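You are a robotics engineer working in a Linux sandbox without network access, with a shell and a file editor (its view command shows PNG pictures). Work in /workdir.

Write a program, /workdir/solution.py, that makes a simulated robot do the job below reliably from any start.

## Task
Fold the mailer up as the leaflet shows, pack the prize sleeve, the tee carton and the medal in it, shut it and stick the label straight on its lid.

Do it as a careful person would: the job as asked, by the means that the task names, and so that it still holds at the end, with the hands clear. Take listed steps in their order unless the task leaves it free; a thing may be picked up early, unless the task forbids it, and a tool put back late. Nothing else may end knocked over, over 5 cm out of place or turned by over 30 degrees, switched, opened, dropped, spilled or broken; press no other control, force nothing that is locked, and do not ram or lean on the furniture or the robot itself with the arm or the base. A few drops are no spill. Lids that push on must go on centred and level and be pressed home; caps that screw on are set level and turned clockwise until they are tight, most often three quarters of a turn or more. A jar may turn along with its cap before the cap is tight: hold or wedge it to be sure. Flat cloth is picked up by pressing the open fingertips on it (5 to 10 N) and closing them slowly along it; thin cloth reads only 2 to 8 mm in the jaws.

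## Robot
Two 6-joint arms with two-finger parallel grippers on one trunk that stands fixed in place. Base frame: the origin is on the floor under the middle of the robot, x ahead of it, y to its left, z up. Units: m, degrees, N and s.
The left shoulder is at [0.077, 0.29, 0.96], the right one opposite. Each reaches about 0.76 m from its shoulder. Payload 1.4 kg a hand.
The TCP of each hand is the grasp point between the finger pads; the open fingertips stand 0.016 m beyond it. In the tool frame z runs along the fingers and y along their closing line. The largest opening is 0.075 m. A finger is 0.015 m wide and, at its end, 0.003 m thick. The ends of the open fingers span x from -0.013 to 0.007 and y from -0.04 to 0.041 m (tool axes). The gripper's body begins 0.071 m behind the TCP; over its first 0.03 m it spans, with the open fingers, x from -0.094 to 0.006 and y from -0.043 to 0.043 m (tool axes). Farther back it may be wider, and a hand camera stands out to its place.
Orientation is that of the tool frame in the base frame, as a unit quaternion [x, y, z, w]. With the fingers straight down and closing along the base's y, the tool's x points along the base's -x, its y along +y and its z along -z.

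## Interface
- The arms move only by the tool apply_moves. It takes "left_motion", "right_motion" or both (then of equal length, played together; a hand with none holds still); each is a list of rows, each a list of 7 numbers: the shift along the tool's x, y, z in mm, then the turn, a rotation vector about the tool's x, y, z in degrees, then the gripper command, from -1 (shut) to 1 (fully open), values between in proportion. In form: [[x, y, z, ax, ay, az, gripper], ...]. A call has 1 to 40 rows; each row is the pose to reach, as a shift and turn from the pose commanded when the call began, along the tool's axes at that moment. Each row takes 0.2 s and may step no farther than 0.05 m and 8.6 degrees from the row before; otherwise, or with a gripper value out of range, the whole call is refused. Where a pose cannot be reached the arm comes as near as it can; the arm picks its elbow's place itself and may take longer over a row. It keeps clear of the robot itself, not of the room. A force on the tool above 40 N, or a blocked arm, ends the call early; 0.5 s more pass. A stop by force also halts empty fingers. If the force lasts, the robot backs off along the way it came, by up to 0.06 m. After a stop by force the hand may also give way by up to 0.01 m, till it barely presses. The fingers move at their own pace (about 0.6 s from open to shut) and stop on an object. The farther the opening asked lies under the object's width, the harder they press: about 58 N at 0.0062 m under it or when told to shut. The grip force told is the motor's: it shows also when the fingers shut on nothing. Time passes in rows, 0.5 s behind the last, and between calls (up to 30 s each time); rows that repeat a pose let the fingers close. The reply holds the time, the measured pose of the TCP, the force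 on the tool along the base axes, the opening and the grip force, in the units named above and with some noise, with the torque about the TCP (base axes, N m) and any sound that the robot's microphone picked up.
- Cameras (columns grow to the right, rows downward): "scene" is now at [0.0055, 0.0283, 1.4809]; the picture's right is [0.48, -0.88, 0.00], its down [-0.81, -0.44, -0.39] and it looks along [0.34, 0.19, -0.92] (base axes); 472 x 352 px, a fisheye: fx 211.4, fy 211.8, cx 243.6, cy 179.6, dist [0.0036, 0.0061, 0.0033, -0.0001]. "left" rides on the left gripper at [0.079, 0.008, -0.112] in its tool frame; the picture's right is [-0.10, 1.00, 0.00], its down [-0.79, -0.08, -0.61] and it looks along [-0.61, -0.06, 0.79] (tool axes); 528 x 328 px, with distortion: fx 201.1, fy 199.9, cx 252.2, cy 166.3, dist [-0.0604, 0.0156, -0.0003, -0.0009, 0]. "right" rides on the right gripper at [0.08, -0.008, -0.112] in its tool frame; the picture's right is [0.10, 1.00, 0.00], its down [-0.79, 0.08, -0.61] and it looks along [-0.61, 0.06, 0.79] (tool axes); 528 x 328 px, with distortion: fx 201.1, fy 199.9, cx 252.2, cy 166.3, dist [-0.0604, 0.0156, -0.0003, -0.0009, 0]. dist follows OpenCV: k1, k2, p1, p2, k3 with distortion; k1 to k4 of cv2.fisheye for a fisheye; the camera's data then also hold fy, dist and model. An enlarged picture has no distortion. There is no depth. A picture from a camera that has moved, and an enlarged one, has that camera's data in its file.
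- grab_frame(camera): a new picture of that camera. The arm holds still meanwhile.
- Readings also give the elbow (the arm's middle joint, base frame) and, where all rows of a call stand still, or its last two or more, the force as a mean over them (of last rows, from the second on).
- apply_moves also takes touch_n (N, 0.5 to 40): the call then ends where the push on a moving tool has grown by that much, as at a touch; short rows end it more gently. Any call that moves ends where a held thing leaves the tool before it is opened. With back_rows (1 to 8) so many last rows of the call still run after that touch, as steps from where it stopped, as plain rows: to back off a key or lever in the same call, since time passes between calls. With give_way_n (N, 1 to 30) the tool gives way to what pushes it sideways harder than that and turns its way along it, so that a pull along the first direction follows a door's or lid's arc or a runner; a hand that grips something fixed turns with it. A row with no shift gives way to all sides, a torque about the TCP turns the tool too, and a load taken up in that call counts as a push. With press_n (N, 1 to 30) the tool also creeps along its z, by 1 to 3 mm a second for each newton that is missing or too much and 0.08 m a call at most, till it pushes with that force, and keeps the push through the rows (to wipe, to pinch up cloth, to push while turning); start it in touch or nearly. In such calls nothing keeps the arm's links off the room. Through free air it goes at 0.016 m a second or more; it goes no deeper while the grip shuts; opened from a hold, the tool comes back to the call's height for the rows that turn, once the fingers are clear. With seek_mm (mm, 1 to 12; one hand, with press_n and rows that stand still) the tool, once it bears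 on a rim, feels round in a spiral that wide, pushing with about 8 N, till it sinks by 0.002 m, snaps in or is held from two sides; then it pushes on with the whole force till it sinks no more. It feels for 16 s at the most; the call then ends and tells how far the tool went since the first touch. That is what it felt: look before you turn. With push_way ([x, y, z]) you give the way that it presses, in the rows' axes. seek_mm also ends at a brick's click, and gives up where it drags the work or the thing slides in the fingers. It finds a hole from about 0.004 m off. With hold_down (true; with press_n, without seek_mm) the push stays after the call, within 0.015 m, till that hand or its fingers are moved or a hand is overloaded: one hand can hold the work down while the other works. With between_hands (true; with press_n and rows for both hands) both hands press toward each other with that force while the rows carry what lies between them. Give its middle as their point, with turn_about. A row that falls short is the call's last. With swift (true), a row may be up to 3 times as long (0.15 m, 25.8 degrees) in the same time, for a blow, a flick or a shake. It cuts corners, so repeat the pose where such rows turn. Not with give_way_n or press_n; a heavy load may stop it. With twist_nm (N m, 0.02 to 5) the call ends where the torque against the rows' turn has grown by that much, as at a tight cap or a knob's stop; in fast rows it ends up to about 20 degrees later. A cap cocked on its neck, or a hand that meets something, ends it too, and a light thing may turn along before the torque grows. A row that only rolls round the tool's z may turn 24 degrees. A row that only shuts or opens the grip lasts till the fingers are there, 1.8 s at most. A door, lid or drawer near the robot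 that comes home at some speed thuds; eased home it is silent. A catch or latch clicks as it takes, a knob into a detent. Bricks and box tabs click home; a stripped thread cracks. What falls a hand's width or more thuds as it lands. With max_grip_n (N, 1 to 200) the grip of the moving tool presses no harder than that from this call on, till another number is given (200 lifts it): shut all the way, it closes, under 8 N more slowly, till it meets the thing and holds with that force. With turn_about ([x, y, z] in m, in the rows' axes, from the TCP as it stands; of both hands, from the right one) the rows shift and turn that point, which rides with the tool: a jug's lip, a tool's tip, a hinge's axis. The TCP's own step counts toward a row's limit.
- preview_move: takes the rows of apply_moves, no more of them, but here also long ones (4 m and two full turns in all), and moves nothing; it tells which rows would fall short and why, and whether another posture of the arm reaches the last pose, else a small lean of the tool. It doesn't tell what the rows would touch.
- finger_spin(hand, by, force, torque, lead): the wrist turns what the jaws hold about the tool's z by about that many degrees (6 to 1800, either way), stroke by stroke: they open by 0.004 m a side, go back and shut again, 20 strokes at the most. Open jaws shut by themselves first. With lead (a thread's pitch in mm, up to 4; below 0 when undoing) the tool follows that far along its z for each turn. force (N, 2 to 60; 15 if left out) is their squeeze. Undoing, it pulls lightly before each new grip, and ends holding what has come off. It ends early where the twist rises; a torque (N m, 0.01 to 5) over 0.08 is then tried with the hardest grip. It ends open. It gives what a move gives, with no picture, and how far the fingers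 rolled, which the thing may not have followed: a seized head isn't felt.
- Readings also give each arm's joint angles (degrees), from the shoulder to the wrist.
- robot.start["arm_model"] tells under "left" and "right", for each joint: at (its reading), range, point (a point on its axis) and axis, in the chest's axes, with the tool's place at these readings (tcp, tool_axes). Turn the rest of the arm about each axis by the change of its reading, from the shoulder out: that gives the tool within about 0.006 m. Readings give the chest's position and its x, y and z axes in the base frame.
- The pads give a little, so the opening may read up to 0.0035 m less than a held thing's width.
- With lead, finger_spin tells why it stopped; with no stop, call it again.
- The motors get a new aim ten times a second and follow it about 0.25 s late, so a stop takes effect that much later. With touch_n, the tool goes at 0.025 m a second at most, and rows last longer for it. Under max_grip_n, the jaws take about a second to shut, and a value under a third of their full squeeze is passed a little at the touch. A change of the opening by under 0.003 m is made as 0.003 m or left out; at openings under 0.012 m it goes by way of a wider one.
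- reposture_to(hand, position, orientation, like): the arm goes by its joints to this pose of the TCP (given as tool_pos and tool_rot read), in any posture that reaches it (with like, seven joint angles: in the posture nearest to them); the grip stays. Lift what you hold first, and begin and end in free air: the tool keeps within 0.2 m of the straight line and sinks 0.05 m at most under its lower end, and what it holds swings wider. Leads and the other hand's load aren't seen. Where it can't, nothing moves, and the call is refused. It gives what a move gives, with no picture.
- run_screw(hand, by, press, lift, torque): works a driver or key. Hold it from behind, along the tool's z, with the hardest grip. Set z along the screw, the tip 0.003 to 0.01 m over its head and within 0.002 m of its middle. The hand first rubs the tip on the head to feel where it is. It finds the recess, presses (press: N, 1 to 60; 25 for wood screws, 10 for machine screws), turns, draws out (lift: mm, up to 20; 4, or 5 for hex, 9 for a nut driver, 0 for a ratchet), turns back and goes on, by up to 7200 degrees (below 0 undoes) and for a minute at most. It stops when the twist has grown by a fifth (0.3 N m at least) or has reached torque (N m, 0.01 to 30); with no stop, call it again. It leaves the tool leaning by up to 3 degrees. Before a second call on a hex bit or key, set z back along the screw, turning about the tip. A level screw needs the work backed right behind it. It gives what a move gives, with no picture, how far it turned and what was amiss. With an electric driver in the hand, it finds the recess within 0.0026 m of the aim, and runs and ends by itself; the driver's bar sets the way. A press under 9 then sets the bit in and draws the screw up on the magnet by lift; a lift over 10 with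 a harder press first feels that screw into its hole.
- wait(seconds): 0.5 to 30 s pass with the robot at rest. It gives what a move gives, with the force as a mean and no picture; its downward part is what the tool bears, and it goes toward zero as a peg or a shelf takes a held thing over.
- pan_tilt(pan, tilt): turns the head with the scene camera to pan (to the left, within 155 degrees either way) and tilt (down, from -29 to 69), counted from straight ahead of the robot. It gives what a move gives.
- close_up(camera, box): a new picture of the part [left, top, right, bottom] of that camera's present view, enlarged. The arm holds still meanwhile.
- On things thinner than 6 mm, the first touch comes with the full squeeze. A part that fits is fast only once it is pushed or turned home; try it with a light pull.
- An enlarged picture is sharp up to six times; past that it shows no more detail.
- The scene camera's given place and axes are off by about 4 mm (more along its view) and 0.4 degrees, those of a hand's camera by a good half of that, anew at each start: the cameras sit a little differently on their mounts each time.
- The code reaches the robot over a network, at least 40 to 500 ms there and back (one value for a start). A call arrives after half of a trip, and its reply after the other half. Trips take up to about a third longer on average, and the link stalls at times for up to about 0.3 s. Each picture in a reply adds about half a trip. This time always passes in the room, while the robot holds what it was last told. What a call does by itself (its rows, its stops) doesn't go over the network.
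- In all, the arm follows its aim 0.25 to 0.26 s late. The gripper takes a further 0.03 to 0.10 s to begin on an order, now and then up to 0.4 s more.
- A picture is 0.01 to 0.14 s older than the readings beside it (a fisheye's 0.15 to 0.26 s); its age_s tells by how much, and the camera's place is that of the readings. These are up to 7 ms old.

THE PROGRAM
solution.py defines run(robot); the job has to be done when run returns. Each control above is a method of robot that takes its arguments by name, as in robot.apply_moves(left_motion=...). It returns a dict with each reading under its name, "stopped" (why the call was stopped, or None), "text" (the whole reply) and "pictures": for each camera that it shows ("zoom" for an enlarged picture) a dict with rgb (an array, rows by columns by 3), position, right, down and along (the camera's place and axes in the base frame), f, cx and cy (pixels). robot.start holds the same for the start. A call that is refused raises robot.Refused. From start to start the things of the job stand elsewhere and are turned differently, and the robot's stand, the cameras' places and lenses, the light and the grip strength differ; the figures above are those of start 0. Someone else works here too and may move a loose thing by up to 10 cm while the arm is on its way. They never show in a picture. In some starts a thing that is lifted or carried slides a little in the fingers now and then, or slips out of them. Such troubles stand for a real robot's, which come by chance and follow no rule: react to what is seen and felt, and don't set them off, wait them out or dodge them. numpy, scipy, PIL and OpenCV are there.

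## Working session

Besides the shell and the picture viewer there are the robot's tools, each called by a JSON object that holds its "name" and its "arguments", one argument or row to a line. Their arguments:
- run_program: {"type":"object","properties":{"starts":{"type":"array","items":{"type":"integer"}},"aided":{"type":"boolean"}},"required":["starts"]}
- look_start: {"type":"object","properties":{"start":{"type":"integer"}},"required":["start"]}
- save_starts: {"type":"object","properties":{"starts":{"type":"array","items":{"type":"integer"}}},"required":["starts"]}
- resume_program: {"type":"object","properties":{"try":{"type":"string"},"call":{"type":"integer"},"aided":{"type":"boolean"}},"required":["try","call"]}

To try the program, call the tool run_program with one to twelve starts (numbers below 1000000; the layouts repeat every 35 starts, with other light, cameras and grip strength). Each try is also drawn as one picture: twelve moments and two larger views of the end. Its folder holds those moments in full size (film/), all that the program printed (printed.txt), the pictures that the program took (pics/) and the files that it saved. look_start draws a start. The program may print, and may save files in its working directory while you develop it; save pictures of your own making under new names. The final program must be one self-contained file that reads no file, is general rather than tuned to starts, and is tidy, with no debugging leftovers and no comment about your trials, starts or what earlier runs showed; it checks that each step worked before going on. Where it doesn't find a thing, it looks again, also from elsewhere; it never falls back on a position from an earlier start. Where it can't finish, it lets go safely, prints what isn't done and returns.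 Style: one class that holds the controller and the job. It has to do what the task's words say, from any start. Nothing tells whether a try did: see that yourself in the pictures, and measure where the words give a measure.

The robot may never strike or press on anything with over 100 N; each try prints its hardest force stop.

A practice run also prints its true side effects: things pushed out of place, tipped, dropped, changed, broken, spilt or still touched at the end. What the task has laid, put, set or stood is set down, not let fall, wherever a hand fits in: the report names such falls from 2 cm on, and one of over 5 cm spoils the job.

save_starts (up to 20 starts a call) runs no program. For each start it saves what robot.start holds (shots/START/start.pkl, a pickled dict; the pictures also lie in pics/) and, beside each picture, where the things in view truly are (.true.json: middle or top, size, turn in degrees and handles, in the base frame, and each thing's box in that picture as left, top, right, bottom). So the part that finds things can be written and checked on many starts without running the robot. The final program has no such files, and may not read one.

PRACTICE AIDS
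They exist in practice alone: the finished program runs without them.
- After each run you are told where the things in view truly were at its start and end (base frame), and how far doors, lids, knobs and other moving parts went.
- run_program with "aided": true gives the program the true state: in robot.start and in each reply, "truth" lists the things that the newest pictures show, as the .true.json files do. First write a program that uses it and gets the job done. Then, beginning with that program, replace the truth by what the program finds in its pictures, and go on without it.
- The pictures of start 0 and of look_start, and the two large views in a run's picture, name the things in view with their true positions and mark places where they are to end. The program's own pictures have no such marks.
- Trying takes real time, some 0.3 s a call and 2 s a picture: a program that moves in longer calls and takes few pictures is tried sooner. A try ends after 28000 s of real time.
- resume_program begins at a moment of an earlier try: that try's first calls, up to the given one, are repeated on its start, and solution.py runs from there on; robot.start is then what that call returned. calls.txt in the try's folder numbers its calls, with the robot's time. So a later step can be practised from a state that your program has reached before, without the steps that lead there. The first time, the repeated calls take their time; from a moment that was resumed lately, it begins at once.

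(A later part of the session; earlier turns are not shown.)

```bash
cd /workdir && cat src/c_poses.py
```

```text
# ---------------------------------------------------------------- hand poses

TIP = (0, 0, 16)
GENTLE, FIRM = 10, 200  # N that the jaws may press with
# The tool's point `tip` lies `at` a spot and pushes there with `force`.
Pose = namedtuple('Pose', 'at rot width tip force', defaults=(TIP, (0, 0, 0)))
# Fingers astride a panel: where they end and which way they point in the flat blank, and the face of the tool's y.
Grip = namedtuple('Grip', 'panel point heading side')
# A panel's rim is pinched up off the table at one grip, with these forces, and then taken by another at these angles.
Rim = namedtuple('Rim', 'pinch press squeeze grip angles')
# A part of the work: the mailer's folds, each working hand's key poses, and the ways the other hand may hold it.
Station = namedtuple('Station', 'folds work holds', defaults=([],))


def down(newtons):
    return -newtons * Z


def finger(side, width, x=0):
    """The end of one finger, in tool axes."""
    return x, side * width / 2, 16


def facing(camera, ahead=0, across=0):
    """Fingers down with the camera toward an azimuth, then their tips swung across the box and ahead."""
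    return turn(X, ahead) @ turn(Y, across) @ turn(Z, camera) @ turn(X, 180)


def shifted(pose, by=(0, 0, 0), back=0, **changes):
    """The pose moved by an offset and drawn back along its fingers, without its push."""
    return pose._replace(**{'at': np.add(pose.at, by) - back * pose.rot[:, 2], 'force': down(0), **changes})


def placed(hand, pose, place):
    """TCP, tool axes, opening, pushing point (tool axes) and force in the world; place may be a stack."""
    place, flip = np.asarray(place, float), np.array([1, SIDE[hand], 1])
    axes = turn(Z, place[..., 2]) * (SIDE[hand], 1, 1)
    tool, tip = axes @ pose.rot * flip, pose.tip * flip
    return place * (1, 1, 0) + axes @ pose.at - tool @ tip, tool, pose.width, tip, axes @ pose.force


def along(pose_at, keys, step):
    """Poses of a family whose parameters go through the keys."""
    return [pose_at(*values) for values in [keys[0], *through(keys, step)]]


def astride(grip, angles, push=0):
    rot, shift = folded(grip.panel, angles)
    ahead, across = turn(Z, grip.heading) @ X, grip.side * Z
    return Pose(rot @ (*grip.point, 0) + shift, rot @ np.transpose([np.cross(across, ahead), across, ahead]), 0, TIP, down(push))


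def bending(grip, keys, push=0):
    """Poses that hold a panel while its fold angles go through the keys."""
    return [astride(grip, angles, push) for angles in through(keys, 6.5)]


def outward(rim):
    hinge = PANELS[rim.grip.panel][1]
    return hinge / norm(hinge)


def pinching(rim, tilt=0, width=75, push=0):
    """The inner finger on the panel and the outer one beyond its rim, the hand tilted about the inner one."""
    at = (*rim.pinch.point, 0) - 75 * outward(rim)
    return Pose(at, astride(rim.pinch, 88 + tilt).rot, width, finger(rim.pinch.side, width), down(push))


def scooping(rim):
    """Poses that slip one finger along the table under a lifted rim."""
    point = np.array([*rim.grip.point, 0])
    depth = ((*rim.pinch.point, 0) - point) @ outward(rim)
    keys = [(depth + 15, 45, 45, 0), (depth + 8, 12, 35, 0), (depth + 3, 3, 35, 1), (0, 3, 35, 1)]
    return [Pose(point + out * outward(rim) + up * Z, astride(rim.grip, angle).rot, 40, finger(-rim.grip.side, 40), down(push))
            for out, up, angle, push in keys]


def lifting(rim):
    return [pinching(rim), pinching(rim, 30), *scooping(rim)]


def straddling(lean):
    """One finger inside a side wall and one outside."""
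    return turn(Y, lean) @ facing(-90, 28)


def behind_side(outer, top, inner, reach, lean, width, push):
    """One finger behind the inner panel and one behind the outer, as they rise."""
    rot, shift = folded('inner', (outer, top, inner))
    at = PANELS['inner'][1] + (reach, -4, -np.interp(outer + top + inner, (120, 200), (5, 1.5)))
    return Pose(rot @ at + shift, straddling(lean), width, finger(1, width), rot @ Z * push)


def raising(outer=30, top=0, inner=15):
    """Poses that stand a side wall up from these angles and tip its inner panel over."""
    keys = np.array([(min(outer - 8, 20), 1, 15, 33, 45, 36, 0), (32, 1, 15, 33, 45, 42, 0), (60, 3, 16, 32, 35, 46, 1.2),
                     (88, 8, 20, 30, 30, 40, 1.8), (90, 20, 24, 24, 32, 38, 2.4), (90, 36, 26, 15, 32, 36, 3.3)])
    curl = top + inner
    keys[:, 1:3] = np.maximum(keys[:, 1:3], (min(curl - 15, 60), min(curl - 60, 30)))
    keys[:, 3] = np.minimum(keys[:, 3], np.interp(curl, (30, 65), (33, 16)))
    return along(behind_side, keys, 4)


def over_side(x, z, lean, inward, push):
    """The outer finger keeps the wall upright while the inner one rolls the panel down into the box."""
    width = (np.interp(z, (40, 70), (87, 97)) - x) / cos(lean)
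    return Pose((x, -4, z), straddling(lean), width, finger(1, width), (-inward, 0, -push))


def on_flap(lid, flap, reach, ahead, width, flap_moment, lid_moment, push):
    """One finger on the flap's outer face, bending both creases by moments in N cm; the other behind the lid."""
    rot, shift = folded('flap', (90.8, lid, flap))
    lever = rot @ (0, reach, -1.4)
    at = rot @ PANELS['flap'][1] + shift + lever + 18 * X
    levers = np.cross(X, [lever, at - (0, 49, 58.7)])[:, 1:] / 10
    force = np.r_[0, np.linalg.solve(levers, (flap_moment, lid_moment))] + down(push)
    return Pose(at, facing(0, ahead, 40), width, finger(1, width, 7), force)


def tucking(lid, flap):
    """Poses that curl the flap under the lid from these angles on, and lower it behind the front wall."""
    keys = [(14, 62, 33, 8, 52, 6, 11, 0), (17, 88, 32, 0, 48, 11, 15, 0), (17, 97, 32, 0, 35, 12, 15, 0),
            (21, 125, 32, 0, 25, 10, 20, 0), (33, 135, 33, 10, 23, 6, 25, 0), (52, 135, 34, 26, 25, 0, 0, 4.5),
            (72, 128, 36, 42, 32, 0, 0, 5.5)]
    ahead = [key for key in keys if key[0] > lid - 25 and key[1] > min(flap + 5, 120)]
    return along(on_flap, [(lid, flap, 33, 15 + lid / 5, 56, 0, 0, 0)] + ahead, 4)


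def on_lid(at, ahead, width, push):
    """The hind finger on top of the lid."""
    return Pose(at, facing(0, ahead, 40), width, finger(-1, width, 7), down(push))


def on_prize(name, lean=30):
    return Pose((27 if name == 'sleeve' else 8) * Z, facing(-90, lean), 0)


def packing(name, hand):
    """Poses that take a prize from beside the box, in front of the wing, to its seat."""
    pose, (x, y, z) = on_prize(name), SEATS[name] * np.array([SIDE[hand], 1, 1])
    return [shifted(pose, by) for by in [(215, -25, 35), (150, -25, 76), (x, -25, 76), (x, y, 72), (x, y, z)]]


def on_label(tilt, across, y=-23, z=0):
    """The jaws on the label's free end, in the label's frame."""
    return Pose((0, y, SIZES['block'][2] + 1 + z), facing(0, tilt, across), 0)


ROBOT = (0, 0, -90)
PARKED = Pose((450, 225, 220), facing(-90), 75)
SEATS = {'sleeve': (-30, 8, CARD), 'tee carton': (26, 7, CARD), 'medal': (24, 7, CARD + 18)}
LABEL_SEAT = np.array([18, 6, 60])

FRONT_RIM = Rim(Grip('front', (35, -111), 105, -1), 20, 15, Grip('front', (-32, -81), 112, -1), 35)
EAR_RIM = Rim(Grip('back ear', (129, 72), 170, 1), 15, 9, Grip('back ear', (104, 74), 188, 1), 40)
SIDE_RIM = Rim(Grip('inner', (206, -22), 160, 1), 18, 13, Grip('inner', (180, -15), 165, 1), (0, 8, 27))
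HANDLE = Grip('back ear', (110, 78.5), 218, 1)
BACK_EAR = Grip('back ear', (113, 76), 215, 1)
FRONT_EAR = Grip('front ear', (109, -82), 83, 1)
WING = Grip('wing', (105, 159), 230, 1)
FLAP_END = Grip('flap', (25, 228.6), 225, 1)

BACK_WALL_KEYS = [(50, 65), (85, 25), (105, 0), (146, 0)]
SIDE_KEYS = [SIDE_RIM.angles, (30, 15, 25), (60, 12, 20), (80, 10, 15), (38, 6, 16)]
HOLD_FRONT = astride(Grip('front', (41, -85), 126, -1), 88)
HOLD_BACK = Grip('back ear', (108, 81), 226, 1)
HOLD_SIDE = Pose((80, -27, 42), facing(-90, 30), 0)
HOLD_FLAT = [[Pose((x, 0, 0), facing(*way), 0)] for x in (135, 165, 120)
             for way in [(0, 0, 30), (-45, 20, 25), (-90, 30, 15), (-90, 10, 10), (-60, 40, 15), (-75, 45, 5)]]
HOLD_TRAY = Pose((64, -25, 63), facing(-90, 0, 68), 0)
BESIDE_LID = Pose((120, -35, 45), facing(0, 0, 45), 75)
HOLD_LABEL = Pose((0, 22, 57), facing(0, 0, 40), 0, (7, 0, 16), down(7))

ROLL_SIDE = along(over_side, [(67, 72, 34, 2, 3), (66, 60, 30, 2, 7), (65, 46, 20, 1.5, 8), (58, 30, 8, 1, 6), (53, 10, -1, 1, 3)], 3.5)
PULL_SIDE = [Pose((86, -4, 9), straddling(-1), width, finger(-1, width), down(1)) for width in (28, 22, 16, 10)]
LATCH_SIDE = [Pose((75.5, -4, 9), straddling(-lean), 0, finger(1, (9 + 38 * sin(lean)) / cos(lean)), (1, 0, -8))
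              for lean in range(4, 19, 2)]


def stations():
    def held(grip, *keys):
        return [astride(grip, angles) for angles in [keys[0], *through(keys, 42)]]

    walls = {'front': 88, 'back': 85}
    tray = dict(walls, **{f'{hand} {panel}': 90 for hand in HANDS for panel in chain('inner')})
    handle = lifting(EAR_RIM) + held(EAR_RIM.grip, 40, 110) + held(HANDLE, (0, 65), (35, 65))
    ears = held(BACK_EAR, (76, 2), (76, 138)) + held(FRONT_EAR, (86, 2), (86, 145))
    ears.append(shifted(ears[0], back=32))
    side = lifting(SIDE_RIM) + [shifted(pinching(SIDE_RIM), (0, -38, 6))]  # the last as its push bends the command
    side += held(SIDE_RIM.grip, *SIDE_KEYS) + raising()[::6] + ROLL_SIDE[-1:]
    flap = held(FLAP_END, (88, 0, 0), (88, -7, 85)) + [shifted(astride(FLAP_END, (88, 0, 55)), back=75)]
    wing = held(WING, (88, 0, 0), (88, 0, 146)) + [shifted(astride(WING, (88, 0, angle)), 20 * Z, 32) for angle in (0, 90)]
    return {
        'front': Station({}, {'left': lifting(FRONT_RIM) + held(FRONT_RIM.grip, 35, 150)}, HOLD_FLAT),
        'ear': Station({'front': 88}, {'left': handle}, HOLD_FLAT),
        'back': Station({'front': 88, 'back': 40}, {'left': held(HANDLE, *BACK_WALL_KEYS, (83, 0))}),
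        **{f'{hand} ears': Station(walls, {hand: ears}, HOLD_FLAT) for hand in HANDS},
        **{f'{hand} side': Station(walls, {hand: side}, [[HOLD_FRONT, astride(HOLD_BACK, (85, 82))]]) for hand in HANDS},
        'packing': Station(tray, {hand: packing('sleeve', hand) + [HOLD_SIDE] for hand in HANDS}),
        **{f'{hand} wing': Station(tray, {hand: wing}, [[HOLD_TRAY]]) for hand in HANDS},
        'lid': Station(tray, {'left': [HOLD_LABEL], 'right': flap + tucking(0, 50)[::-8] + [HOLD_LABEL]}),
    }


STATIONS = stations()
```

```bash
cd /workdir && cat src/i_steps.py
```

```text
    # ------------------------------------------------------------ folding

    def angles(self, hand, panel):
        return [self.folds[crease(name, hand)] for name in chain(panel)]

    def expect(self, hand, panel, angles):
        self.folds.update(zip([crease(name, hand) for name in chain(panel)], angles))

    def pinch(self, hand, rim):
        """Press one finger on a flat panel, catch its rim with the other, and tilt the hand to bend the rim up."""
        level = pinching(rim)
        middle = level._replace(at=level.at + 37.5 * outward(rim) - Z, tip=TIP)
        self.approach(hand, shifted(level, 70 * Z))
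        self.move(hand, shifted(level, 10 * Z), shifted(level, 5 * Z), middle, shifted(middle, force=down(3)),
                  shifted(middle, force=down(rim.press)), hold=1, max_grip_n=FIRM)
        self.move(hand, shifted(middle, force=down(rim.press), width=67), hold=1)
        self.move(hand, shifted(middle, force=down(rim.press), width=0), max_grip_n=rim.squeeze)
        first = self.width(hand)
        pivot = self.where(hand, finger(rim.pinch.side, first)) * (1, 1, 0)
        for tilt in (4, 15, 30):
            self.move(hand, pinching(rim, tilt, self.width(hand), rim.press)._replace(at=pivot, width=0), swing=2.5)
            if self.width(hand) < first - 8 - 0.3 * tilt:
                break
        self.move(hand, *(pinching(rim, tilt, 75, push)._replace(at=pivot) for push in (12, 12, 0)),
                  pinching(rim, tilt / 2)._replace(at=pivot + 70 * Z))
        self.park(hand)

    def lift(self, hand, rim):
        """Get a panel that lies flat, or nearly, into the jaws; gives its fold angles there."""
        panel = rim.grip.panel
        for count in range(7):
            rot, shift = folded(panel, self.angles(hand, panel))
            height = (rot @ ((*rim.pinch.point, 0) - 5 * outward(rim)) + shift)[2] - CARD / 2
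            if sum(self.angles(hand, panel)) > 30:
                self.take(hand, astride(rim.grip, self.angles(hand, panel)), 30)
                return self.angles(hand, panel)
            if height > max(10 - count, 6):
                path = scooping(rim)
                self.approach(hand, path[0])
                self.move(hand, *path[1:], step=9, hold=1)
                self.clamp(hand, astride(rim.grip, rim.angles))
                return rim.angles
            self.pinch(hand, rim)
            self.watch({crease(panel, hand): (0, 32)})
        raise RuntimeError(f'the {crease(panel, hand)} panel would not lift')

    def bend(self, hand, grip, keys, push, dwell=0):
        self.move(hand, *bending(grip, keys, push), hold=2)
        self.check_grip(hand)
        if dwell:
            self.wait(dwell)

    def fold_front(self, hand='left'):
        self.hold_down(OTHER[hand], 'front')
        start = self.lift(hand, FRONT_RIM)
        self.release(OTHER[hand], 0, 0, 70)
        self.bend(hand, FRONT_RIM.grip, [np.ravel(start), [150]], 6, 20)
        self.bend(hand, FRONT_RIM.grip, [150, 86], 2)
        for side in HANDS:
            self.expect(side, 'front ear', (86, -12))  # the side panels bend the ears back on the way
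        self.carry(hand, [astride(FRONT_RIM.grip, 86)], 'ear')
        self.release(hand, 30)

    def fold_handle(self, hand='left'):
        """Bend up one back ear, as a handle for the back wall."""
        self.hold_down(OTHER[hand], 'ear')
        start = np.ravel(self.lift(hand, EAR_RIM))[-1]
        self.bend(hand, EAR_RIM.grip, [start, 112], 3, 6)
        self.bend(hand, EAR_RIM.grip, [112, 65], 1)
        self.expect(hand, 'back ear', (0, 65))
        self.release(hand)
        self.release(OTHER[hand], 0, 0, 70)

    def fold_back(self, hand='left'):
        self.stage('ear' if self.folds['back'] < 40 else 'back')
        start = self.angles(hand, 'back ear')
        self.take(hand, astride(HANDLE, start), 30)
        if start[0] < 40:
            self.bend(hand, HANDLE, [start, (35, 65)], 4)
            self.expect(hand, 'back ear', (35, 65))
            self.carry(hand, bending(HANDLE, [(35, 65), BACK_WALL_KEYS[0]], 1), 'back')
        self.bend(hand, HANDLE, BACK_WALL_KEYS if start[0] < 40 else [start] + BACK_WALL_KEYS[2:], 6, 20)
        self.bend(hand, HANDLE, [BACK_WALL_KEYS[-1], (83, 0)], 2)
        self.expect(hand, 'back ear', (77, 15))
        self.release(hand)

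    def fold_ears(self, hand):
        self.hold_down(OTHER[hand], f'{hand} ears')
        for grip, wall, most in ((BACK_EAR, 76, 138), (FRONT_EAR, 86, 145)):
            start = np.maximum(self.angles(hand, grip.panel), (wall - 3, 2))
            if start[1] < 70:
                self.take(hand, astride(grip, start))
                self.bend(hand, grip, [start, (wall, 60), (wall, most)], 1, 6)
                self.bend(hand, grip, [(wall, most), (wall, 88)], 0)
                self.folds[crease(grip.panel, hand)] = 82
                self.draw_off(hand, 20, 40, 70)
        self.park(hand)
        self.release(OTHER[hand], 0, 0, 70)

    def fold_side(self, hand):
        """Bend a side up, roll its inner panel over the ears into the box, and press its tab into the floor's slot."""
        holder, station = OTHER[hand], f'{hand} side'
        self.clear_way(station)
        self.take(holder, HOLD_FRONT, 40)
        self.carry(holder, [HOLD_FRONT], station)
        self.move(holder, shifted(HOLD_FRONT, force=down(12)), hold=1)
        self.folds['front'] = 88
        self.watch()
        if self.folds[f'{hand} outer'] < 15:
            self.bend(hand, SIDE_RIM.grip, [self.lift(hand, SIDE_RIM)] + SIDE_KEYS[1:], 1.5)
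            self.expect(hand, 'inner', (34, 2, 15))
            self.release(hand, 40, 55, 20)
        if self.folds['back'] < 86.5 and self.folds[f'{holder} outer'] < 45:
            self.release(holder, 30)
            self.watch()
            start = self.angles(holder, 'back ear')
            self.take(holder, astride(HOLD_BACK, start), 30)
            self.bend(holder, HOLD_BACK, [start, (90, start[1])], 12)
            self.folds['back'] = 90
        self.watch()
        path = raising(*self.angles(hand, 'inner'))
        self.approach(hand, shifted(path[0], (45, 0, 60)))
        self.move(hand, shifted(path[0], (35, 0, 10)), *path, step=20, hold=1)
        if self.lag(hand) < -6:
            raise RuntimeError('the finger slipped off the inner wall')
        for poses in (ROLL_SIDE[:10], ROLL_SIDE[10:]):
            self.move(hand, *poses, step=10, swing=3, hold=1)
            if self.lag(hand) > 15:
                raise RuntimeError('the inner wall did not roll into the box')
        self.expect(hand, 'inner', (90, 90, 90))
        self.move(hand, *PULL_SIDE, hold=2, max_grip_n=45)
        wall = Pose((80, -4, 9), straddling(-1), 0)
        self.clamp(hand, wall, 9, 20)
        self.release(holder, 26, 25, 60)
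        self.move(hand, *LATCH_SIDE, hold=3)
        self.move(hand, LATCH_SIDE[-1]._replace(width=30, tip=finger(1, 22), force=down(0)), shifted(wall, 5 * Z, width=60),
                  shifted(wall, (0, -6, 76), width=60), max_grip_n=FIRM)
        self.park(hand)

    # ------------------------------------------------------------ packing and shutting

    def seated(self, name):
        seat = np.r_[to_world(self.box, SEATS[name])[:2], self.box[2]]
        return not missing(self.view('scene', [seat * (1, 1, 0)], 110), name, seat, SEATS[name][2])

    def pack(self, name):
        self.watch()
        if not self.seated(name):
            self.stage('packing')
            _, hand, lean, frame = self.prize_grip(name, self.find(name), [30], {**self.things, 'open box': self.box})
            path = packing(name, hand)
            self.travel(hand, path[0], load=self.pick(name, hand, lean, frame))
            self.check_grip(hand, SIZES[name][0] - 1)
            self.move(hand, *path[1:-2], step=35, hold=1)
            with suppress(RuntimeError):
                self.watch()
            self.set_down(name, hand, path[-2:], self.box, 7)
            if not self.seated(name):
                raise RuntimeError(f'the {name} is not in its place')
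        self.packed.append(name)

    def fold_wing(self, hand):
        self.hold_down(OTHER[hand], f'{hand} wing')
        start = self.angles(hand, 'wing')
        self.take(hand, astride(WING, start), rise=20)
        self.bend(hand, WING, [start, (*start[:2], 146)], 1, 10)
        self.bend(hand, WING, [(*start[:2], 146), (*start[:2], 92)], 0)
        self.folds[f'{hand} wing'] = 86
        self.release(hand, 20, 32, 20)
        self.release(OTHER[hand], 0, 0, 70)

    def fold_flap(self, hand='right'):
        self.stage('lid')
        start = self.angles(hand, 'flap')
        self.take(hand, astride(FLAP_END, start), 44, 65, 0)
        self.bend(hand, FLAP_END, [start, (88, -7, 100)], 3, 8)
        self.bend(hand, FLAP_END, [(88, -7, 100), (88, 0, 58)], 1)
        self.expect(hand, 'flap', (89, 0, 50))
        self.release(hand, 24, 75, 0)

    def shut_lid(self, hand='right'):
        """Tuck the flap in behind the front wall and press the lid home."""
        if self.folds['lid'] < 62:
            path = tucking(self.folds['lid'], self.folds['flap'])
            self.approach(hand, shifted(path[0], (70, -10, 35)))
            self.move(hand, shifted(path[0], (30, 5, 28)), shifted(path[0], (0, 4, 10)), path[0], step=12, hold=1, max_grip_n=20)
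            self.move(hand, *path, hold=2)
            spot = self.where(hand, finger(-1, 32, 7))
            self.move(hand, *along(partial(on_lid, spot), [(42, 32, 5), (10, 40, 4), (0, 64, 4)], 6), hold=2)
        else:
            rot, shift = folded('lid', self.angles(hand, 'lid'))
            spot = rot @ (18, 180, -CARD / 2) + shift
            self.approach(hand, on_lid(spot + 50 * Z, 0, 64, 0))
        self.expect(hand, 'flap', (90, 90, 90))
        for rise in (2, 5, 8, 11, 14):  # the flap springs forward off the prizes, and then the lid can sink
            self.move(hand, on_lid(spot + rise * Z, 0, 64, 1), hold=3)
            self.move(hand, on_lid((*spot[:2], max(spot[2] - 14, 57)), 0, 64, 3), step=5, hold=2)
            if self.where(hand, finger(-1, 64, 7))[2] < max(spot[2] - 7, 70):
                self.move(hand, on_lid((18, spot[1] - 6, 57), -3, 64, 12), step=5, hold=3)
                self.wait(5)
                break
        self.release(hand, 64, 20, 70)

    def close(self):
        try:
            self.shut_lid()
        finally:
            self.let_go()
            self.watch({'lid': (0, 90)})
            self.watch_lid()
        if self.folds['lid'] < 87:
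            raise RuntimeError('the lid stands ajar')

    def label_seat(self):
        return np.r_[to_world(self.box, LABEL_SEAT)[:2], self.box[2]]

    def label_grip(self, label):
        """The hand and its family of poses that best take the label from its block to the lid."""
        ways = []
        for hand, tilt, across in product(HANDS, (60, 50, 40), (0, 15, -15, 30, -30)):
            poses = [on_label(tilt, across), on_label(tilt, across, -70, 20), on_label(tilt, across, -15, 60)]
            ease = self.ease(hand, poses, label, {'shut box': self.box})[0], self.ease(hand, poses, self.label_seat(), self.things)[0]
            ways.append((min(*ease, 7) + tilt / 10 - abs(across - 5) / 10, hand, partial(on_label, tilt, across)))
        return max(ways, key=lambda way: way[0])[1:]

    def lay_label(self):
        """Peel the label off its block by its free end and lay it on the lid, where the other hand pins it."""
        self.watch()
        if self.measure('label', self.label_seat(), base=LABEL_SEAT[2]) is not None:
            return
        label = self.find_block()
        hand, pose = self.label_grip(label)
        self.travel(hand, shifted(pose(-75, 20), width=30), label)
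        self.move(hand, shifted(pose(-55, 3), width=30), shifted(pose(-18, 3), width=30), place=label, step=12, hold=2)
        self.move(hand, pose(), place=label, hold=4, max_grip_n=FIRM)
        self.move(hand, pose(-21, 20), pose(-15, 40), pose(-15, 70), place=label, step=6, hold=1)
        self.travel(hand, pose(-23, 60), self.label_seat())
        held = self.measure('label', self.label_seat(), base=pose(-23, 60).at[2], slope=93 - pose.args[0])
        if held is None and self.measure('label', label) is not None:
            raise RuntimeError('the label stayed on its block')
        askew = 0 if held is None else wrap(held[2] - self.box[2], 90)
        with suppress(RuntimeError):
            self.watch()
        seat = self.label_seat() - (askew - np.clip(askew, -1, 1)) * Z
        self.move(hand, pose(-16, 50), pose(-16, 27), pose(-21, 13), pose(-23, 2), place=seat, step=5, hold=2)
        presser = shifted(HOLD_LABEL, (SIDE[OTHER[hand]] * LABEL_SEAT[0] + 8) * X)
        self.travel(OTHER[hand], shifted(presser, (45, 0, 45)))
        self.move(OTHER[hand], shifted(presser, 12 * Z), presser, shifted(presser, force=down(7)), step=10, hold=2)
        opened = [shifted(pose(y, z), width=16, tip=finger(1, 16)) for y, z in ((-23, 2), (-23, 2), (-23, 2), (-50, 5), (-85, 20))]
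        self.move(hand, *opened, place=seat, step=6)
        self.park(hand)
        self.release(OTHER[hand], 0, 0, 70)

    def press_label(self, hand='right'):
        """Dab the label down all over; wiping would drag the box along."""
        self.watch()
        label = self.measure('label', self.label_seat(), base=LABEL_SEAT[2])
        if label is None:
            raise RuntimeError('the label is not on the lid')
        spots = [Pose((x, y, LABEL_SEAT[2] - 1), facing(-90, 4), 0) for y in range(28, -29, -14) for x in (-20, 0, 20)]
        self.travel(hand, shifted(spots[0], 40 * Z), label)
        self.check_place()
        dabs = [shifted(spot, up * Z, force=down(push)) for spot in spots for up, push in ((7, 0), (3, 0), (0, 5), (0, 5), (0, 5), (7, 0))]
        self.move(hand, *dabs, place=label, step=25)
        self.release(hand, 0, 0, 70)
        if abs(wrap(label[2] - self.box[2], 180)) > 6:
            raise RuntimeError('the label sits askew')

    # ------------------------------------------------------------ the job

    def survey(self):
        self.call('pan_tilt', pan=0, tilt=60)
        self.park(*sorted(HANDS, key=lambda hand: SIDE[hand] * self.read(hand)[0][1]))
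        self.leaflet = None
        self.find_table()
        self.watch()
        view = self.view('scene', outline_points(mailer_solids(self.box, {})), 35)
        self.scene_error += self.camera_error(view, view.eye, [4, 4, 6, 0.4, 0.4, 0.4])[0]
        for name in PRIZES:
            self.find(name)
        self.find_block()
        self.plan()

    def fold(self, action, goals, doubts):
        """Do a folding action unless the goals' folds have their least angles, and look at what came of it."""
        def short():
            return [name for name, least in goals.items() if self.folds[name] < least]

        if short():
            try:
                action()
            finally:
                self.let_go()
                self.watch(doubts)
        if short():
            raise RuntimeError(f'the {" and ".join(short())} fold did not stay')

    def steps(self):
        def fold(action, least, *names, doubts=None):
            return partial(self.fold, action, dict.fromkeys(names, least), {**dict.fromkeys(names, (-15, 105)), **(doubts or {})})

        steps = {'finding the things': self.survey}
        steps.update({f'calibrating the {hand} arm': partial(self.calibrate, hand) for hand in HANDS})
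        steps['folding the front wall'] = fold(self.fold_front, 72, 'front')
        steps['bending a back ear'] = fold(self.fold_handle, 45, 'left back ear')
        steps['folding the back wall'] = fold(self.fold_back, 68, 'back', doubts={'left back ear': (-20, 80)})
        for hand in HANDS:
            steps[f'folding the {hand} ears'] = fold(partial(self.fold_ears, hand), 66, f'{hand} back ear', f'{hand} front ear',
                                                     doubts={f'{hand} wing': (-10, 70)})
        for hand in HANDS:
            steps[f'folding the {hand} side wall'] = fold(partial(self.fold_side, hand), 72, *(f'{hand} {name}' for name in chain('inner')))
        steps.update({f'packing the {name}': partial(self.pack, name) for name in PRIZES})
        steps.update({f'folding the {hand} wing': fold(partial(self.fold_wing, hand), 72, f'{hand} wing') for hand in HANDS})
        steps['folding the flap'] = fold(self.fold_flap, 34, 'flap')
        steps['shutting the lid'] = self.close
        steps['laying the label on'] = self.lay_label
        steps['pressing the label down'] = self.press_label
        return steps

    def attempt(self, step):
        """Do a step, again if it goes wrong; gives what went wrong at last, or None."""
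        for _ in range(4):
            try:
                self.let_go()
                return step()
            except (RuntimeError, self.robot.Refused) as error:
                trouble = error
        self.let_go()
        return trouble

    def run(self):
        steps = self.steps()
        for index, name in enumerate(steps):
            trouble = self.attempt(steps[name])
            if trouble:
                print(f'Gave up {name}: {trouble}. Not done: {", ".join(list(steps)[index:])}.')
                return
        print('The mailer is folded, packed, shut and labelled.')


def run(robot):
    MailerJob(robot).run()
```

```bash
cd /workdir && cat src/h_hands.py src/x5.py src/z_dev.py
```

```text
    # ------------------------------------------------------------ taking and letting go

    def check_place(self):
        view = self.view('scene', outline_points(mailer_solids(self.box, self.folds)), 45, 2)
        astray = (colour_map(view, 'mailer') - render(view, mailer_solids(self.box, self.folds), 1)) * view.seen
        if cv2.erode(np.uint8(astray > 0.5), disc(view, 6)).sum() > 40:
            raise RuntimeError('the mailer was moved')

    def approach(self, hand, pose):
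        """Bring a hand near the mailer, and see that the mailer has stayed where it was meanwhile."""
        self.travel(hand, pose)
        self.check_place()

    def clamp(self, hand, pose, thickness=CARD, newtons=FIRM, place=None):
        """Shut the jaws at a pose, on something of that thickness."""
        self.move(hand, pose, place=place, step=8, hold=2 if newtons > 50 else 5, max_grip_n=newtons)
        self.check_grip(hand, thickness)

    def check_grip(self, hand, thickness=CARD):
        if abs(self.width(hand) - thickness) > 1.7 + thickness / 15:
            raise RuntimeError(f'the {hand} hand holds {self.width(hand):.1f} mm instead of {thickness} mm')

    def take(self, hand, pose, opening=36, back=32, rise=45, **grip):
        ready = shifted(pose, back=back, width=opening)
        self.approach(hand, shifted(ready, rise * Z))
        self.move(hand, ready, shifted(pose, width=opening), step=20, hold=1)
        self.clamp(hand, pose, **grip)

    def draw_off(self, hand, opening=24, back=32, rise=50):
        """Stop pushing, open the jaws where they are and draw them back."""
        tcp, tool, width, tip, _ = self.aim[hand]
        opening, off = max(opening, width), tcp - back * tool[:, 2]
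        keys = [(tcp, width), (tcp, opening), (tcp, opening), (off + 0.35 * rise * Z, opening), (off + rise * Z, opening)]
        self.send(self.rows_for({hand: [(at, tool, jaws, tip, np.zeros(3)) for at, jaws in keys]}, 25, 8))

    def release(self, hand, *way):
        self.draw_off(hand, *way)
        self.park(hand)

    def let_go(self):
        """Free both hands from whatever they are at, first the one that is not holding the work."""
        for hand in sorted(HANDS, key=lambda hand: norm(self.aim[hand][4])) * 3:
            if norm(self.actual(hand)[0] - placed(hand, PARKED, ROBOT)[0]) > 20:
                self.aim[hand] = (*self.actual(hand), self.width(hand), self.aim[hand][3], np.zeros(3))
                with suppress(RuntimeError, self.robot.Refused):
                    self.release(hand, min(self.width(hand) + 20, 75))

    def hold_down(self, hand, station):
        """Bring the mailer to a station and press it on the table by this hand's side."""
        self.stage(station)
        pose, = self.best_hold(station, self.box, self.things)
        self.approach(hand, shifted(pose, 70 * Z))
        self.move(hand, shifted(pose, 10 * Z), shifted(pose, 5 * Z), pose, shifted(pose, force=down(3)), shifted(pose, force=down(12)))

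    # ------------------------------------------------------------ moving the mailer and the prizes

    def push(self, places):
        """Slide the flat blank through these places under the fingertips of both hands."""
        middles, swings = to_world(places, 15 * Y), places[:, 2] - (places[0, 2] + places[-1, 2]) / 2
        frames, aims = np.c_[middles[:, :2], swings - 90], {}
        for hand in HANDS:
            options = [Pose(100 * X, facing(camera, ahead, 15), 0) for camera in (-50, -90) for ahead in (10, -5, 25)]
            pose = max(options, key=lambda pose: self.ease(hand, [pose], frames, self.things).min())
            self.travel(hand, shifted(pose, 70 * Z), frames[0])
            path = [placed(hand, pose, frame) for frame in frames]
            steps = np.diff([aim[0] for aim in path], axis=0)
            pushes = [(*aim[:4], down(5) + 3 * step / (norm(step) + 1)) for aim, step in zip(path[1:], steps)]
            landing = [shifted(pose, height * Z) for height in (70, 40, 15, 8, 3, 0)] + [shifted(pose, force=down(5))] * 2
            aims[hand] = [placed(hand, pose, frames[0]) for pose in landing] + pushes + pushes[-1:] \
                + [placed(hand, pose, frames[-1]) for pose in landing[::-1]]
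        self.check_place()
        self.send(self.rows_for(aims, 31, 8))
        self.park(*HANDS)

    def carry(self, hand, poses, station):
        """Slide the mailer to a station by a panel in the jaws, while the hand goes through the poses."""
        places = self.way(self.box, self.stations[station], self.folds)
        count, thickness = max(len(places), len(poses)), self.width(hand)
        aims = [placed(hand, poses[(i + 1) * (len(poses) - 1) // count], places[(i + 1) * (len(places) - 1) // count]) for i in range(count)]
        self.send(self.rows_for({hand: aims}, 14, 5), hold=2)
        self.box = self.stations[station].copy()
        self.check_grip(hand, max(thickness, CARD))

    def at_station(self, station):
        here, there = self.fitness(station, [self.box, self.stations[station]])
        far = self.apart(self.box, self.stations[station])
        return far < 12 or (far < 45 and here > there - 3.5)

    def stage(self, station):
        """Bring the mailer to a station, with the prizes out of the way."""
        self.clear_way(station)
        for _ in range(12):
            if self.at_station(station):
                return
            places = self.way(self.box, self.stations[station], self.folds)
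            if self.folds['front'] < 45:
                places = places[:len(places) // int(np.ptp(places[:, 2]) // 50 + 1) + 1]
                self.push(places + (places - places[0]) / 4)  # the blank trails the fingers
                self.box = places[-1]
            else:
                pose, thickness, newtons = (HOLD_SIDE, 9, 20) if self.folds['right inner'] > 60 else (HOLD_FRONT, CARD, FIRM)
                hand = max(HANDS, key=lambda hand: self.ease(hand, [pose], places, self.things).min())
                self.take(hand, pose, 46 - 2 * thickness, thickness=thickness, newtons=newtons)
                self.carry(hand, [pose], station)
                self.release(hand, 26, 25, 60)
            self.watch()
        raise RuntimeError('the mailer could not be slid into place')

    def prize_grip(self, name, place, leans, things):
        """The easiest way to take a prize at a place: its ease, the hand, the lean and the prize's frame."""
        frames = np.add(place, np.outer(range(0, 360, 90 if name == 'medal' else 180), Z))
        things, ways = {other: at for other, at in things.items() if other != name}, []
        for hand, lean in product(HANDS, leans):
            pose = shifted(on_prize(name, lean), width=SIZES[name][0] + 24)
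            ease = self.ease(hand, [pose, shifted(pose, 25 * Z, 52)], frames, things)
            ways.append((ease.max() - abs(lean - 30) / 30 - SIDE[hand] * place[1] / 1000, hand, lean, frames[ease.argmax()]))
        return max(ways, key=lambda way: way[0])

    def pick(self, name, hand, lean, frame):
        """Lift a prize a little, or out of the box; gives its outline in tool axes."""
        pose = on_prize(name, lean)
        ready = shifted(pose, width=SIZES[name][0] + 24)
        self.travel(hand, shifted(ready, 25 * Z, 52), frame)
        seen = self.measure(name, frame, hand)
        if seen is not None and norm(seen[:2] - frame[:2]) < 14:
            frame = np.r_[(frame[:2] + seen[:2]) / 2, frame[2]]
        elif seen is not None or missing(self.view('scene', [frame * (1, 1, 0)], 90), name, frame):
            raise RuntimeError(f'the {name} was moved')
        self.move(hand, shifted(ready, 30 * Z), ready, place=frame, step=15, hold=1, touch_n=12)
        self.clamp(hand, pose, SIZES[name][0] - 1, GENTLE, frame)
        self.move(hand, shifted(pose, (25 if norm(frame[:2] - self.box[:2]) > 110 else 76) * Z), place=frame)
        del self.things[name]
        tcp, tool = placed(hand, pose, frame)[:2]
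        return (outline_points(thing_solids(name, frame), 30) * (1, 1, 0) - tcp) @ tool

    def set_down(self, name, hand, poses, place, slack):
        """Take a prize through the poses, set it down at the last one and let go."""
        self.move(hand, *poses[:-1], shifted(poses[-1], 4 * Z), place=place, step=10, hold=1)
        self.check_grip(hand, SIZES[name][0] - 1)
        self.move(hand, shifted(poses[-1], force=down(1.5)), place=place, hold=2)
        self.release(hand, self.width(hand) + slack, 15, 80)

    def shift(self, name, used):
        """Put a prize on a free spot, from which it is easily packed."""
        _, hand, lean, frame = self.prize_grip(name, self.find(name), (30, 15, 45, 0, 58), self.things)
        view = self.overview()
        bare = distance_transform_edt(colour_map(view, 'table') * view.seen + render(view, thing_solids(name, frame), 1) > 0.5)
        spots = np.array(list(product(range(240, 640, 20), range(-560, 561, 20), (-120, -90, -60))), float)
        spots = spots[sample(view, bare, spots) * view.pitch > 55]
        things = {other: at for other, at in self.things.items() if other != name}
        poses = [shifted(on_prize(name, angle), by, width=75) for angle in (lean, 30) for by in (0, (0, -20, 65))]
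        gaps = np.array([np.min(cuboid_distance(spot, SIZES[name], used[:, :3]) - used[:, 3]) for spot in spots])
        gaps = np.minimum(gaps - 10, self.room(spots * (1, 1, 0), things) - 65)
        ease = np.minimum(self.ease(hand, poses, spots, dict(things, **{'open box': self.stations['packing']})), gaps / 2)
        spot = spots[np.argmax(ease - self.apart(spots, frame) / 200)]
        self.travel(hand, shifted(on_prize(name, lean), 25 * Z), spot, self.pick(name, hand, lean, frame))
        self.things[name] = spot
        self.set_down(name, hand, [on_prize(name, lean)], spot, 20)

    def clear_way(self, station):
        """Move those prizes that lie where the work goes on from this station, or that are awkward to pack."""
        loose = [name for name in PRIZES if name not in self.packed]
        view = self.overview()
        for name in loose:
            if name not in self.things or missing(view, name, self.things[name]):
                self.find(name)
        used = self.used_space(station)
        for name in sorted(loose, key=lambda name: self.things[name][0]):
            place, things = self.things[name], {**self.things, 'open box': self.stations['packing']}
            if np.min(cuboid_distance(place, SIZES[name], used[:, :3]) - used[:, 3]) < (10 if station == 'front' else 0) \
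                    or self.prize_grip(name, place, [30], things)[0] < 2:
                self.shift(name, used)

def _run(self):
    hand, holder = 'left', 'right'
    def pk(t):
        self.peek(t, holder, hand); self.say('   tip', self.where(hand), f'w {self.width(hand):.1f}', self.reply[hand + '_ft_force'], self.reply[hand + '_finger_force'])
    path = raising(*self.angles(hand, 'inner'))
    self.approach(hand, shifted(path[0], (45, 0, 60)))
    self.move(hand, shifted(path[0], (35, 0, 10)), *path, step=20, hold=1)
    roll = along(over_side, [(67, 72, 34, 2, 3), (66, 60, 30, 2, 6), (65, 46, 20, 1.5, 6), (60, 30, 4, 1, 3)], 3.5)
    self.move(hand, *roll, step=10, swing=3, hold=1); pk('roll')
    self.move(hand, *[Pose((86, -2, 26), straddling(-1), width, finger(-1, width), down(1)) for width in (22, 16)], hold=1, max_grip_n=45)
    self.move(hand, Pose((80, -2, 26), straddling(-2), 0), hold=5, max_grip_n=18); pk('clamp')
    for f in (10, 16, 22, 28):
        self.move(hand, Pose((80, -2, 25), straddling(-3), 0, TIP, down(f)), hold=2, step=3); pk(f'push{f}')
    self.wait(3); pk('wait')
    self.move(hand, Pose((80, -2, 25), straddling(-12), 0, TIP, down(24)), hold=2, swing=3); pk('lean')
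Dev.run = _run


# ================================================================ development only
import pickle, time, traceback, os, zlib, base64, sys
np.set_printoptions(precision=1, suppress=True, linewidth=220)
LOG = open('log.txt', 'w')
def log(*a): print(*a, file=LOG, flush=True)
SHORT = {'front wall': 'front', 'back wall': 'back', 'lid': 'lid', 'tuck flap': 'flap'}
for _s in HANDS:
    for _k, _v in {'outer wall': 'outer', 'wall top': 'top', 'inner wall': 'inner', 'front ear': 'front ear', 'back ear': 'back ear', 'lid wing': 'wing'}.items(): SHORT[f'{_s} {_k}'] = f'{_s} {_v}'
def abbr(n): return {'front': 'F', 'back': 'B', 'lid': 'L', 'flap': 'T'}.get(n) or n[0].upper() + ''.join(w[0] for w in n.split()[1:])
class Halt(Exception): pass
class Dev(MailerJob):
    n = 0; truth = {}; index = 0; STOP = 99; TRIES = 99
    def say(self, *a): log(f'[{self.n} {self.reply["time_s"]:.0f}s]', *a)
    def call(self, control, **k):
        try: r = super().call(control, **k)
        except Exception as e:
            self.n += 1; self.say('REFUSED', str(e)[:300]); raise
        self.n += 1
        if control in ('apply_moves', 'wait'):
            for line in r['text'].split('\n'):
                key = line.split(':')[0]
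                if not (key.startswith(('time_s', 'left_', 'right_', 'chest', 'head pan', 'truth', 'stops so far')) or 'joints allow' in key): self.say('  !', self.stack(), line[:200])
            with open('moves.txt', 'a') as f:
                print(self.n, self.stack(), *(f"{h[0]} tip {self.where(h) if self.box is not None else ''} lag {self.actual(h)[0] - self.aim[h][0]} w {self.width(h):.1f} F {np.array(r[h + '_ft_force']).round()}" for h in HANDS if h + '_motion' in k or norm(self.aim[h][4])), file=f)
        if r.get('pictures') and control in ('grab_frame', 'close_up'):
            self.truth = {t['name']: t for t in r.get('truth') or []}
            pic = dict(next(iter(r['pictures'].values()))); pic['rgb'] = cv2.imencode('.png', pic['rgb'][:, :, ::-1])[1]
            with open(f'p_{self.n:04d}.pkl', 'wb') as f:
                pickle.dump(dict(source=k['camera'], control=control, picture=pic, stack=self.stack(), reply={a: b for a, b in self.reply.items() if a not in ('pictures', 'arm_model', 'text')}, truth=self.truth, state=self.state(False)), f)
        return r
    def stack(self):
        f, names = sys._getframe(), []
        while f: names.append(f.f_code.co_name); f = f.f_back
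        names = [n for n in names[::-1] if hasattr(MailerJob, n) and n not in ('call', 'send', 'run', 'attempt', 'fold')]
        return '>'.join(n for n, m in zip(names, [None] + names) if n != m)
    def state(self, full=True):
        s = {k: v for k, v in self.__dict__.items() if k not in ('robot', 'reply', 'scene', 'truth', 'leaflet', 'STOP', 'TRIES')}
        if full and self.leaflet is not None:
            v = self.leaflet[0]; s['leaflet'] = (tuple(v._replace(rgb=None, seen=None)), np.uint8(np.minimum(self.leaflet[1].round(), 255)))
            s['scene'] = dict(self.scene, rgb=np.zeros_like(self.scene['rgb']))
        return s
    def restore(self, blob):
        s = pickle.loads(zlib.decompress(base64.b64decode(blob))); s['leaflet'] = View(*s['leaflet'][0]), np.float64(s['leaflet'][1]); self.__dict__.update(s)
    def true_place(self, name, d=0):
        t = self.truth.get(name)
        return t and 'centre' in t and np.array([t['centre'][0] * 1000, t['centre'][1] * 1000, t['yaw'] + d])
    def peek(self, tag, *cams):
        for c in cams: self.call('grab_frame', camera=c)
        T0 = dict(self.truth) if cams else {}
        self.view('scene', outline_points(mailer_solids(self.box, self.folds)), 20); T0.update(self.truth); self.truth = T0
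        T = {SHORT.get(n[7:]): t.get('now') for n, t in self.truth.items() if SHORT.get(n[7:])}; p = self.true_place('mailer')
        self.say('peek', tag, '' if p is None else f"off {wrap(p - self.box)} tilt {self.truth['mailer']['tilt']}", ' '.join(f'{abbr(n)}={T[n]:.0f}' for n in self.folds if abs(T.get(n, 0)) > 2.5))
    def watch(self, doubts=None):
        self.doubts = doubts
        try: super().watch(doubts)
        finally:
            T = {SHORT.get(n[7:]): t.get('now') for n, t in self.truth.items() if SHORT.get(n[7:])}; p = self.true_place('mailer')
            self.say('watch', self.box, f'm{self.matched:.2f}', '' if p is None or self.box is None else f"err {wrap(self.box - p)} tilt {self.truth['mailer']['tilt']}",
                     ' '.join(f"{abbr(n)}={a:.0f}" + (f"({T[n]:.0f})" if n in T and abs(T[n] - a) > 2.5 else '') for n, a in self.folds.items() if max(abs(a), abs(T.get(n, 0))) > 3.5))
    def measure(self, name, near, source='scene', **lie):
        self.asked = name, near, source, lie; r = super().measure(name, near, source, **lie); p = self.true_place({'sleeve': 'prize sleeve'}.get(name, name), 0 if name == 'label' else -90)
        self.say('measure', name, source, r, '' if p is None or r is None else f"err {wrap(r - p, np.array([999, 999, 90]))}"); return r
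    def check_grip(self, hand, *a): self.say('grip', self.stack(), hand, f'{self.width(hand):.1f}'); super().check_grip(hand, *a)
    def plan(self): super().plan(); self.say('plan edge', self.edge, {n: f'{p} {self.fitness(n, p)[0]:.0f}' for n, p in self.stations.items()})
    def calibrate(self, hand): super().calibrate(hand); self.say('errors', hand, self.errors[hand] * np.r_[[1] * 6, [10] * 4, [1] * 11])
    def shift(self, name, used): self.say('SHIFT', name, self.things.get(name)); super().shift(name, used); self.say('shifted to', self.things.get(name))
    def steps(self):
        def wrapped(index, name, step):
            def go():
                if index >= self.STOP: raise Halt
                self.index = index
                with open(f'ck_{self.n:04d}.b64', 'wb') as f: f.write(base64.b64encode(zlib.compress(pickle.dumps(self.state()))))
                self.say('== STEP', index, name)
                try: return step()
                except (RuntimeError, self.robot.Refused) as e:
                    self.say('FAILED', name, ':', str(e)[:150], '/', e.__context__, [f.name for f in traceback.extract_tb(e.__traceback__)][2:]); print('retry', self.n, name, ':', str(e)[:80])
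                    self.TRIES -= 1
                    if self.TRIES <= 0: raise Halt
                    raise
            return go
        return {name: wrapped(i, name, step) for i, (name, step) in enumerate(super().steps().items()) if i >= self.index}
    def run(self):
        t = time.time()
        try: super().run()
        except Halt: print('halt at', self.index)
        except Exception: log(traceback.format_exc()); print(traceback.format_exc()[-400:])
        self.say('END real', round(time.time() - t), 'cpu', round(time.process_time()))
```

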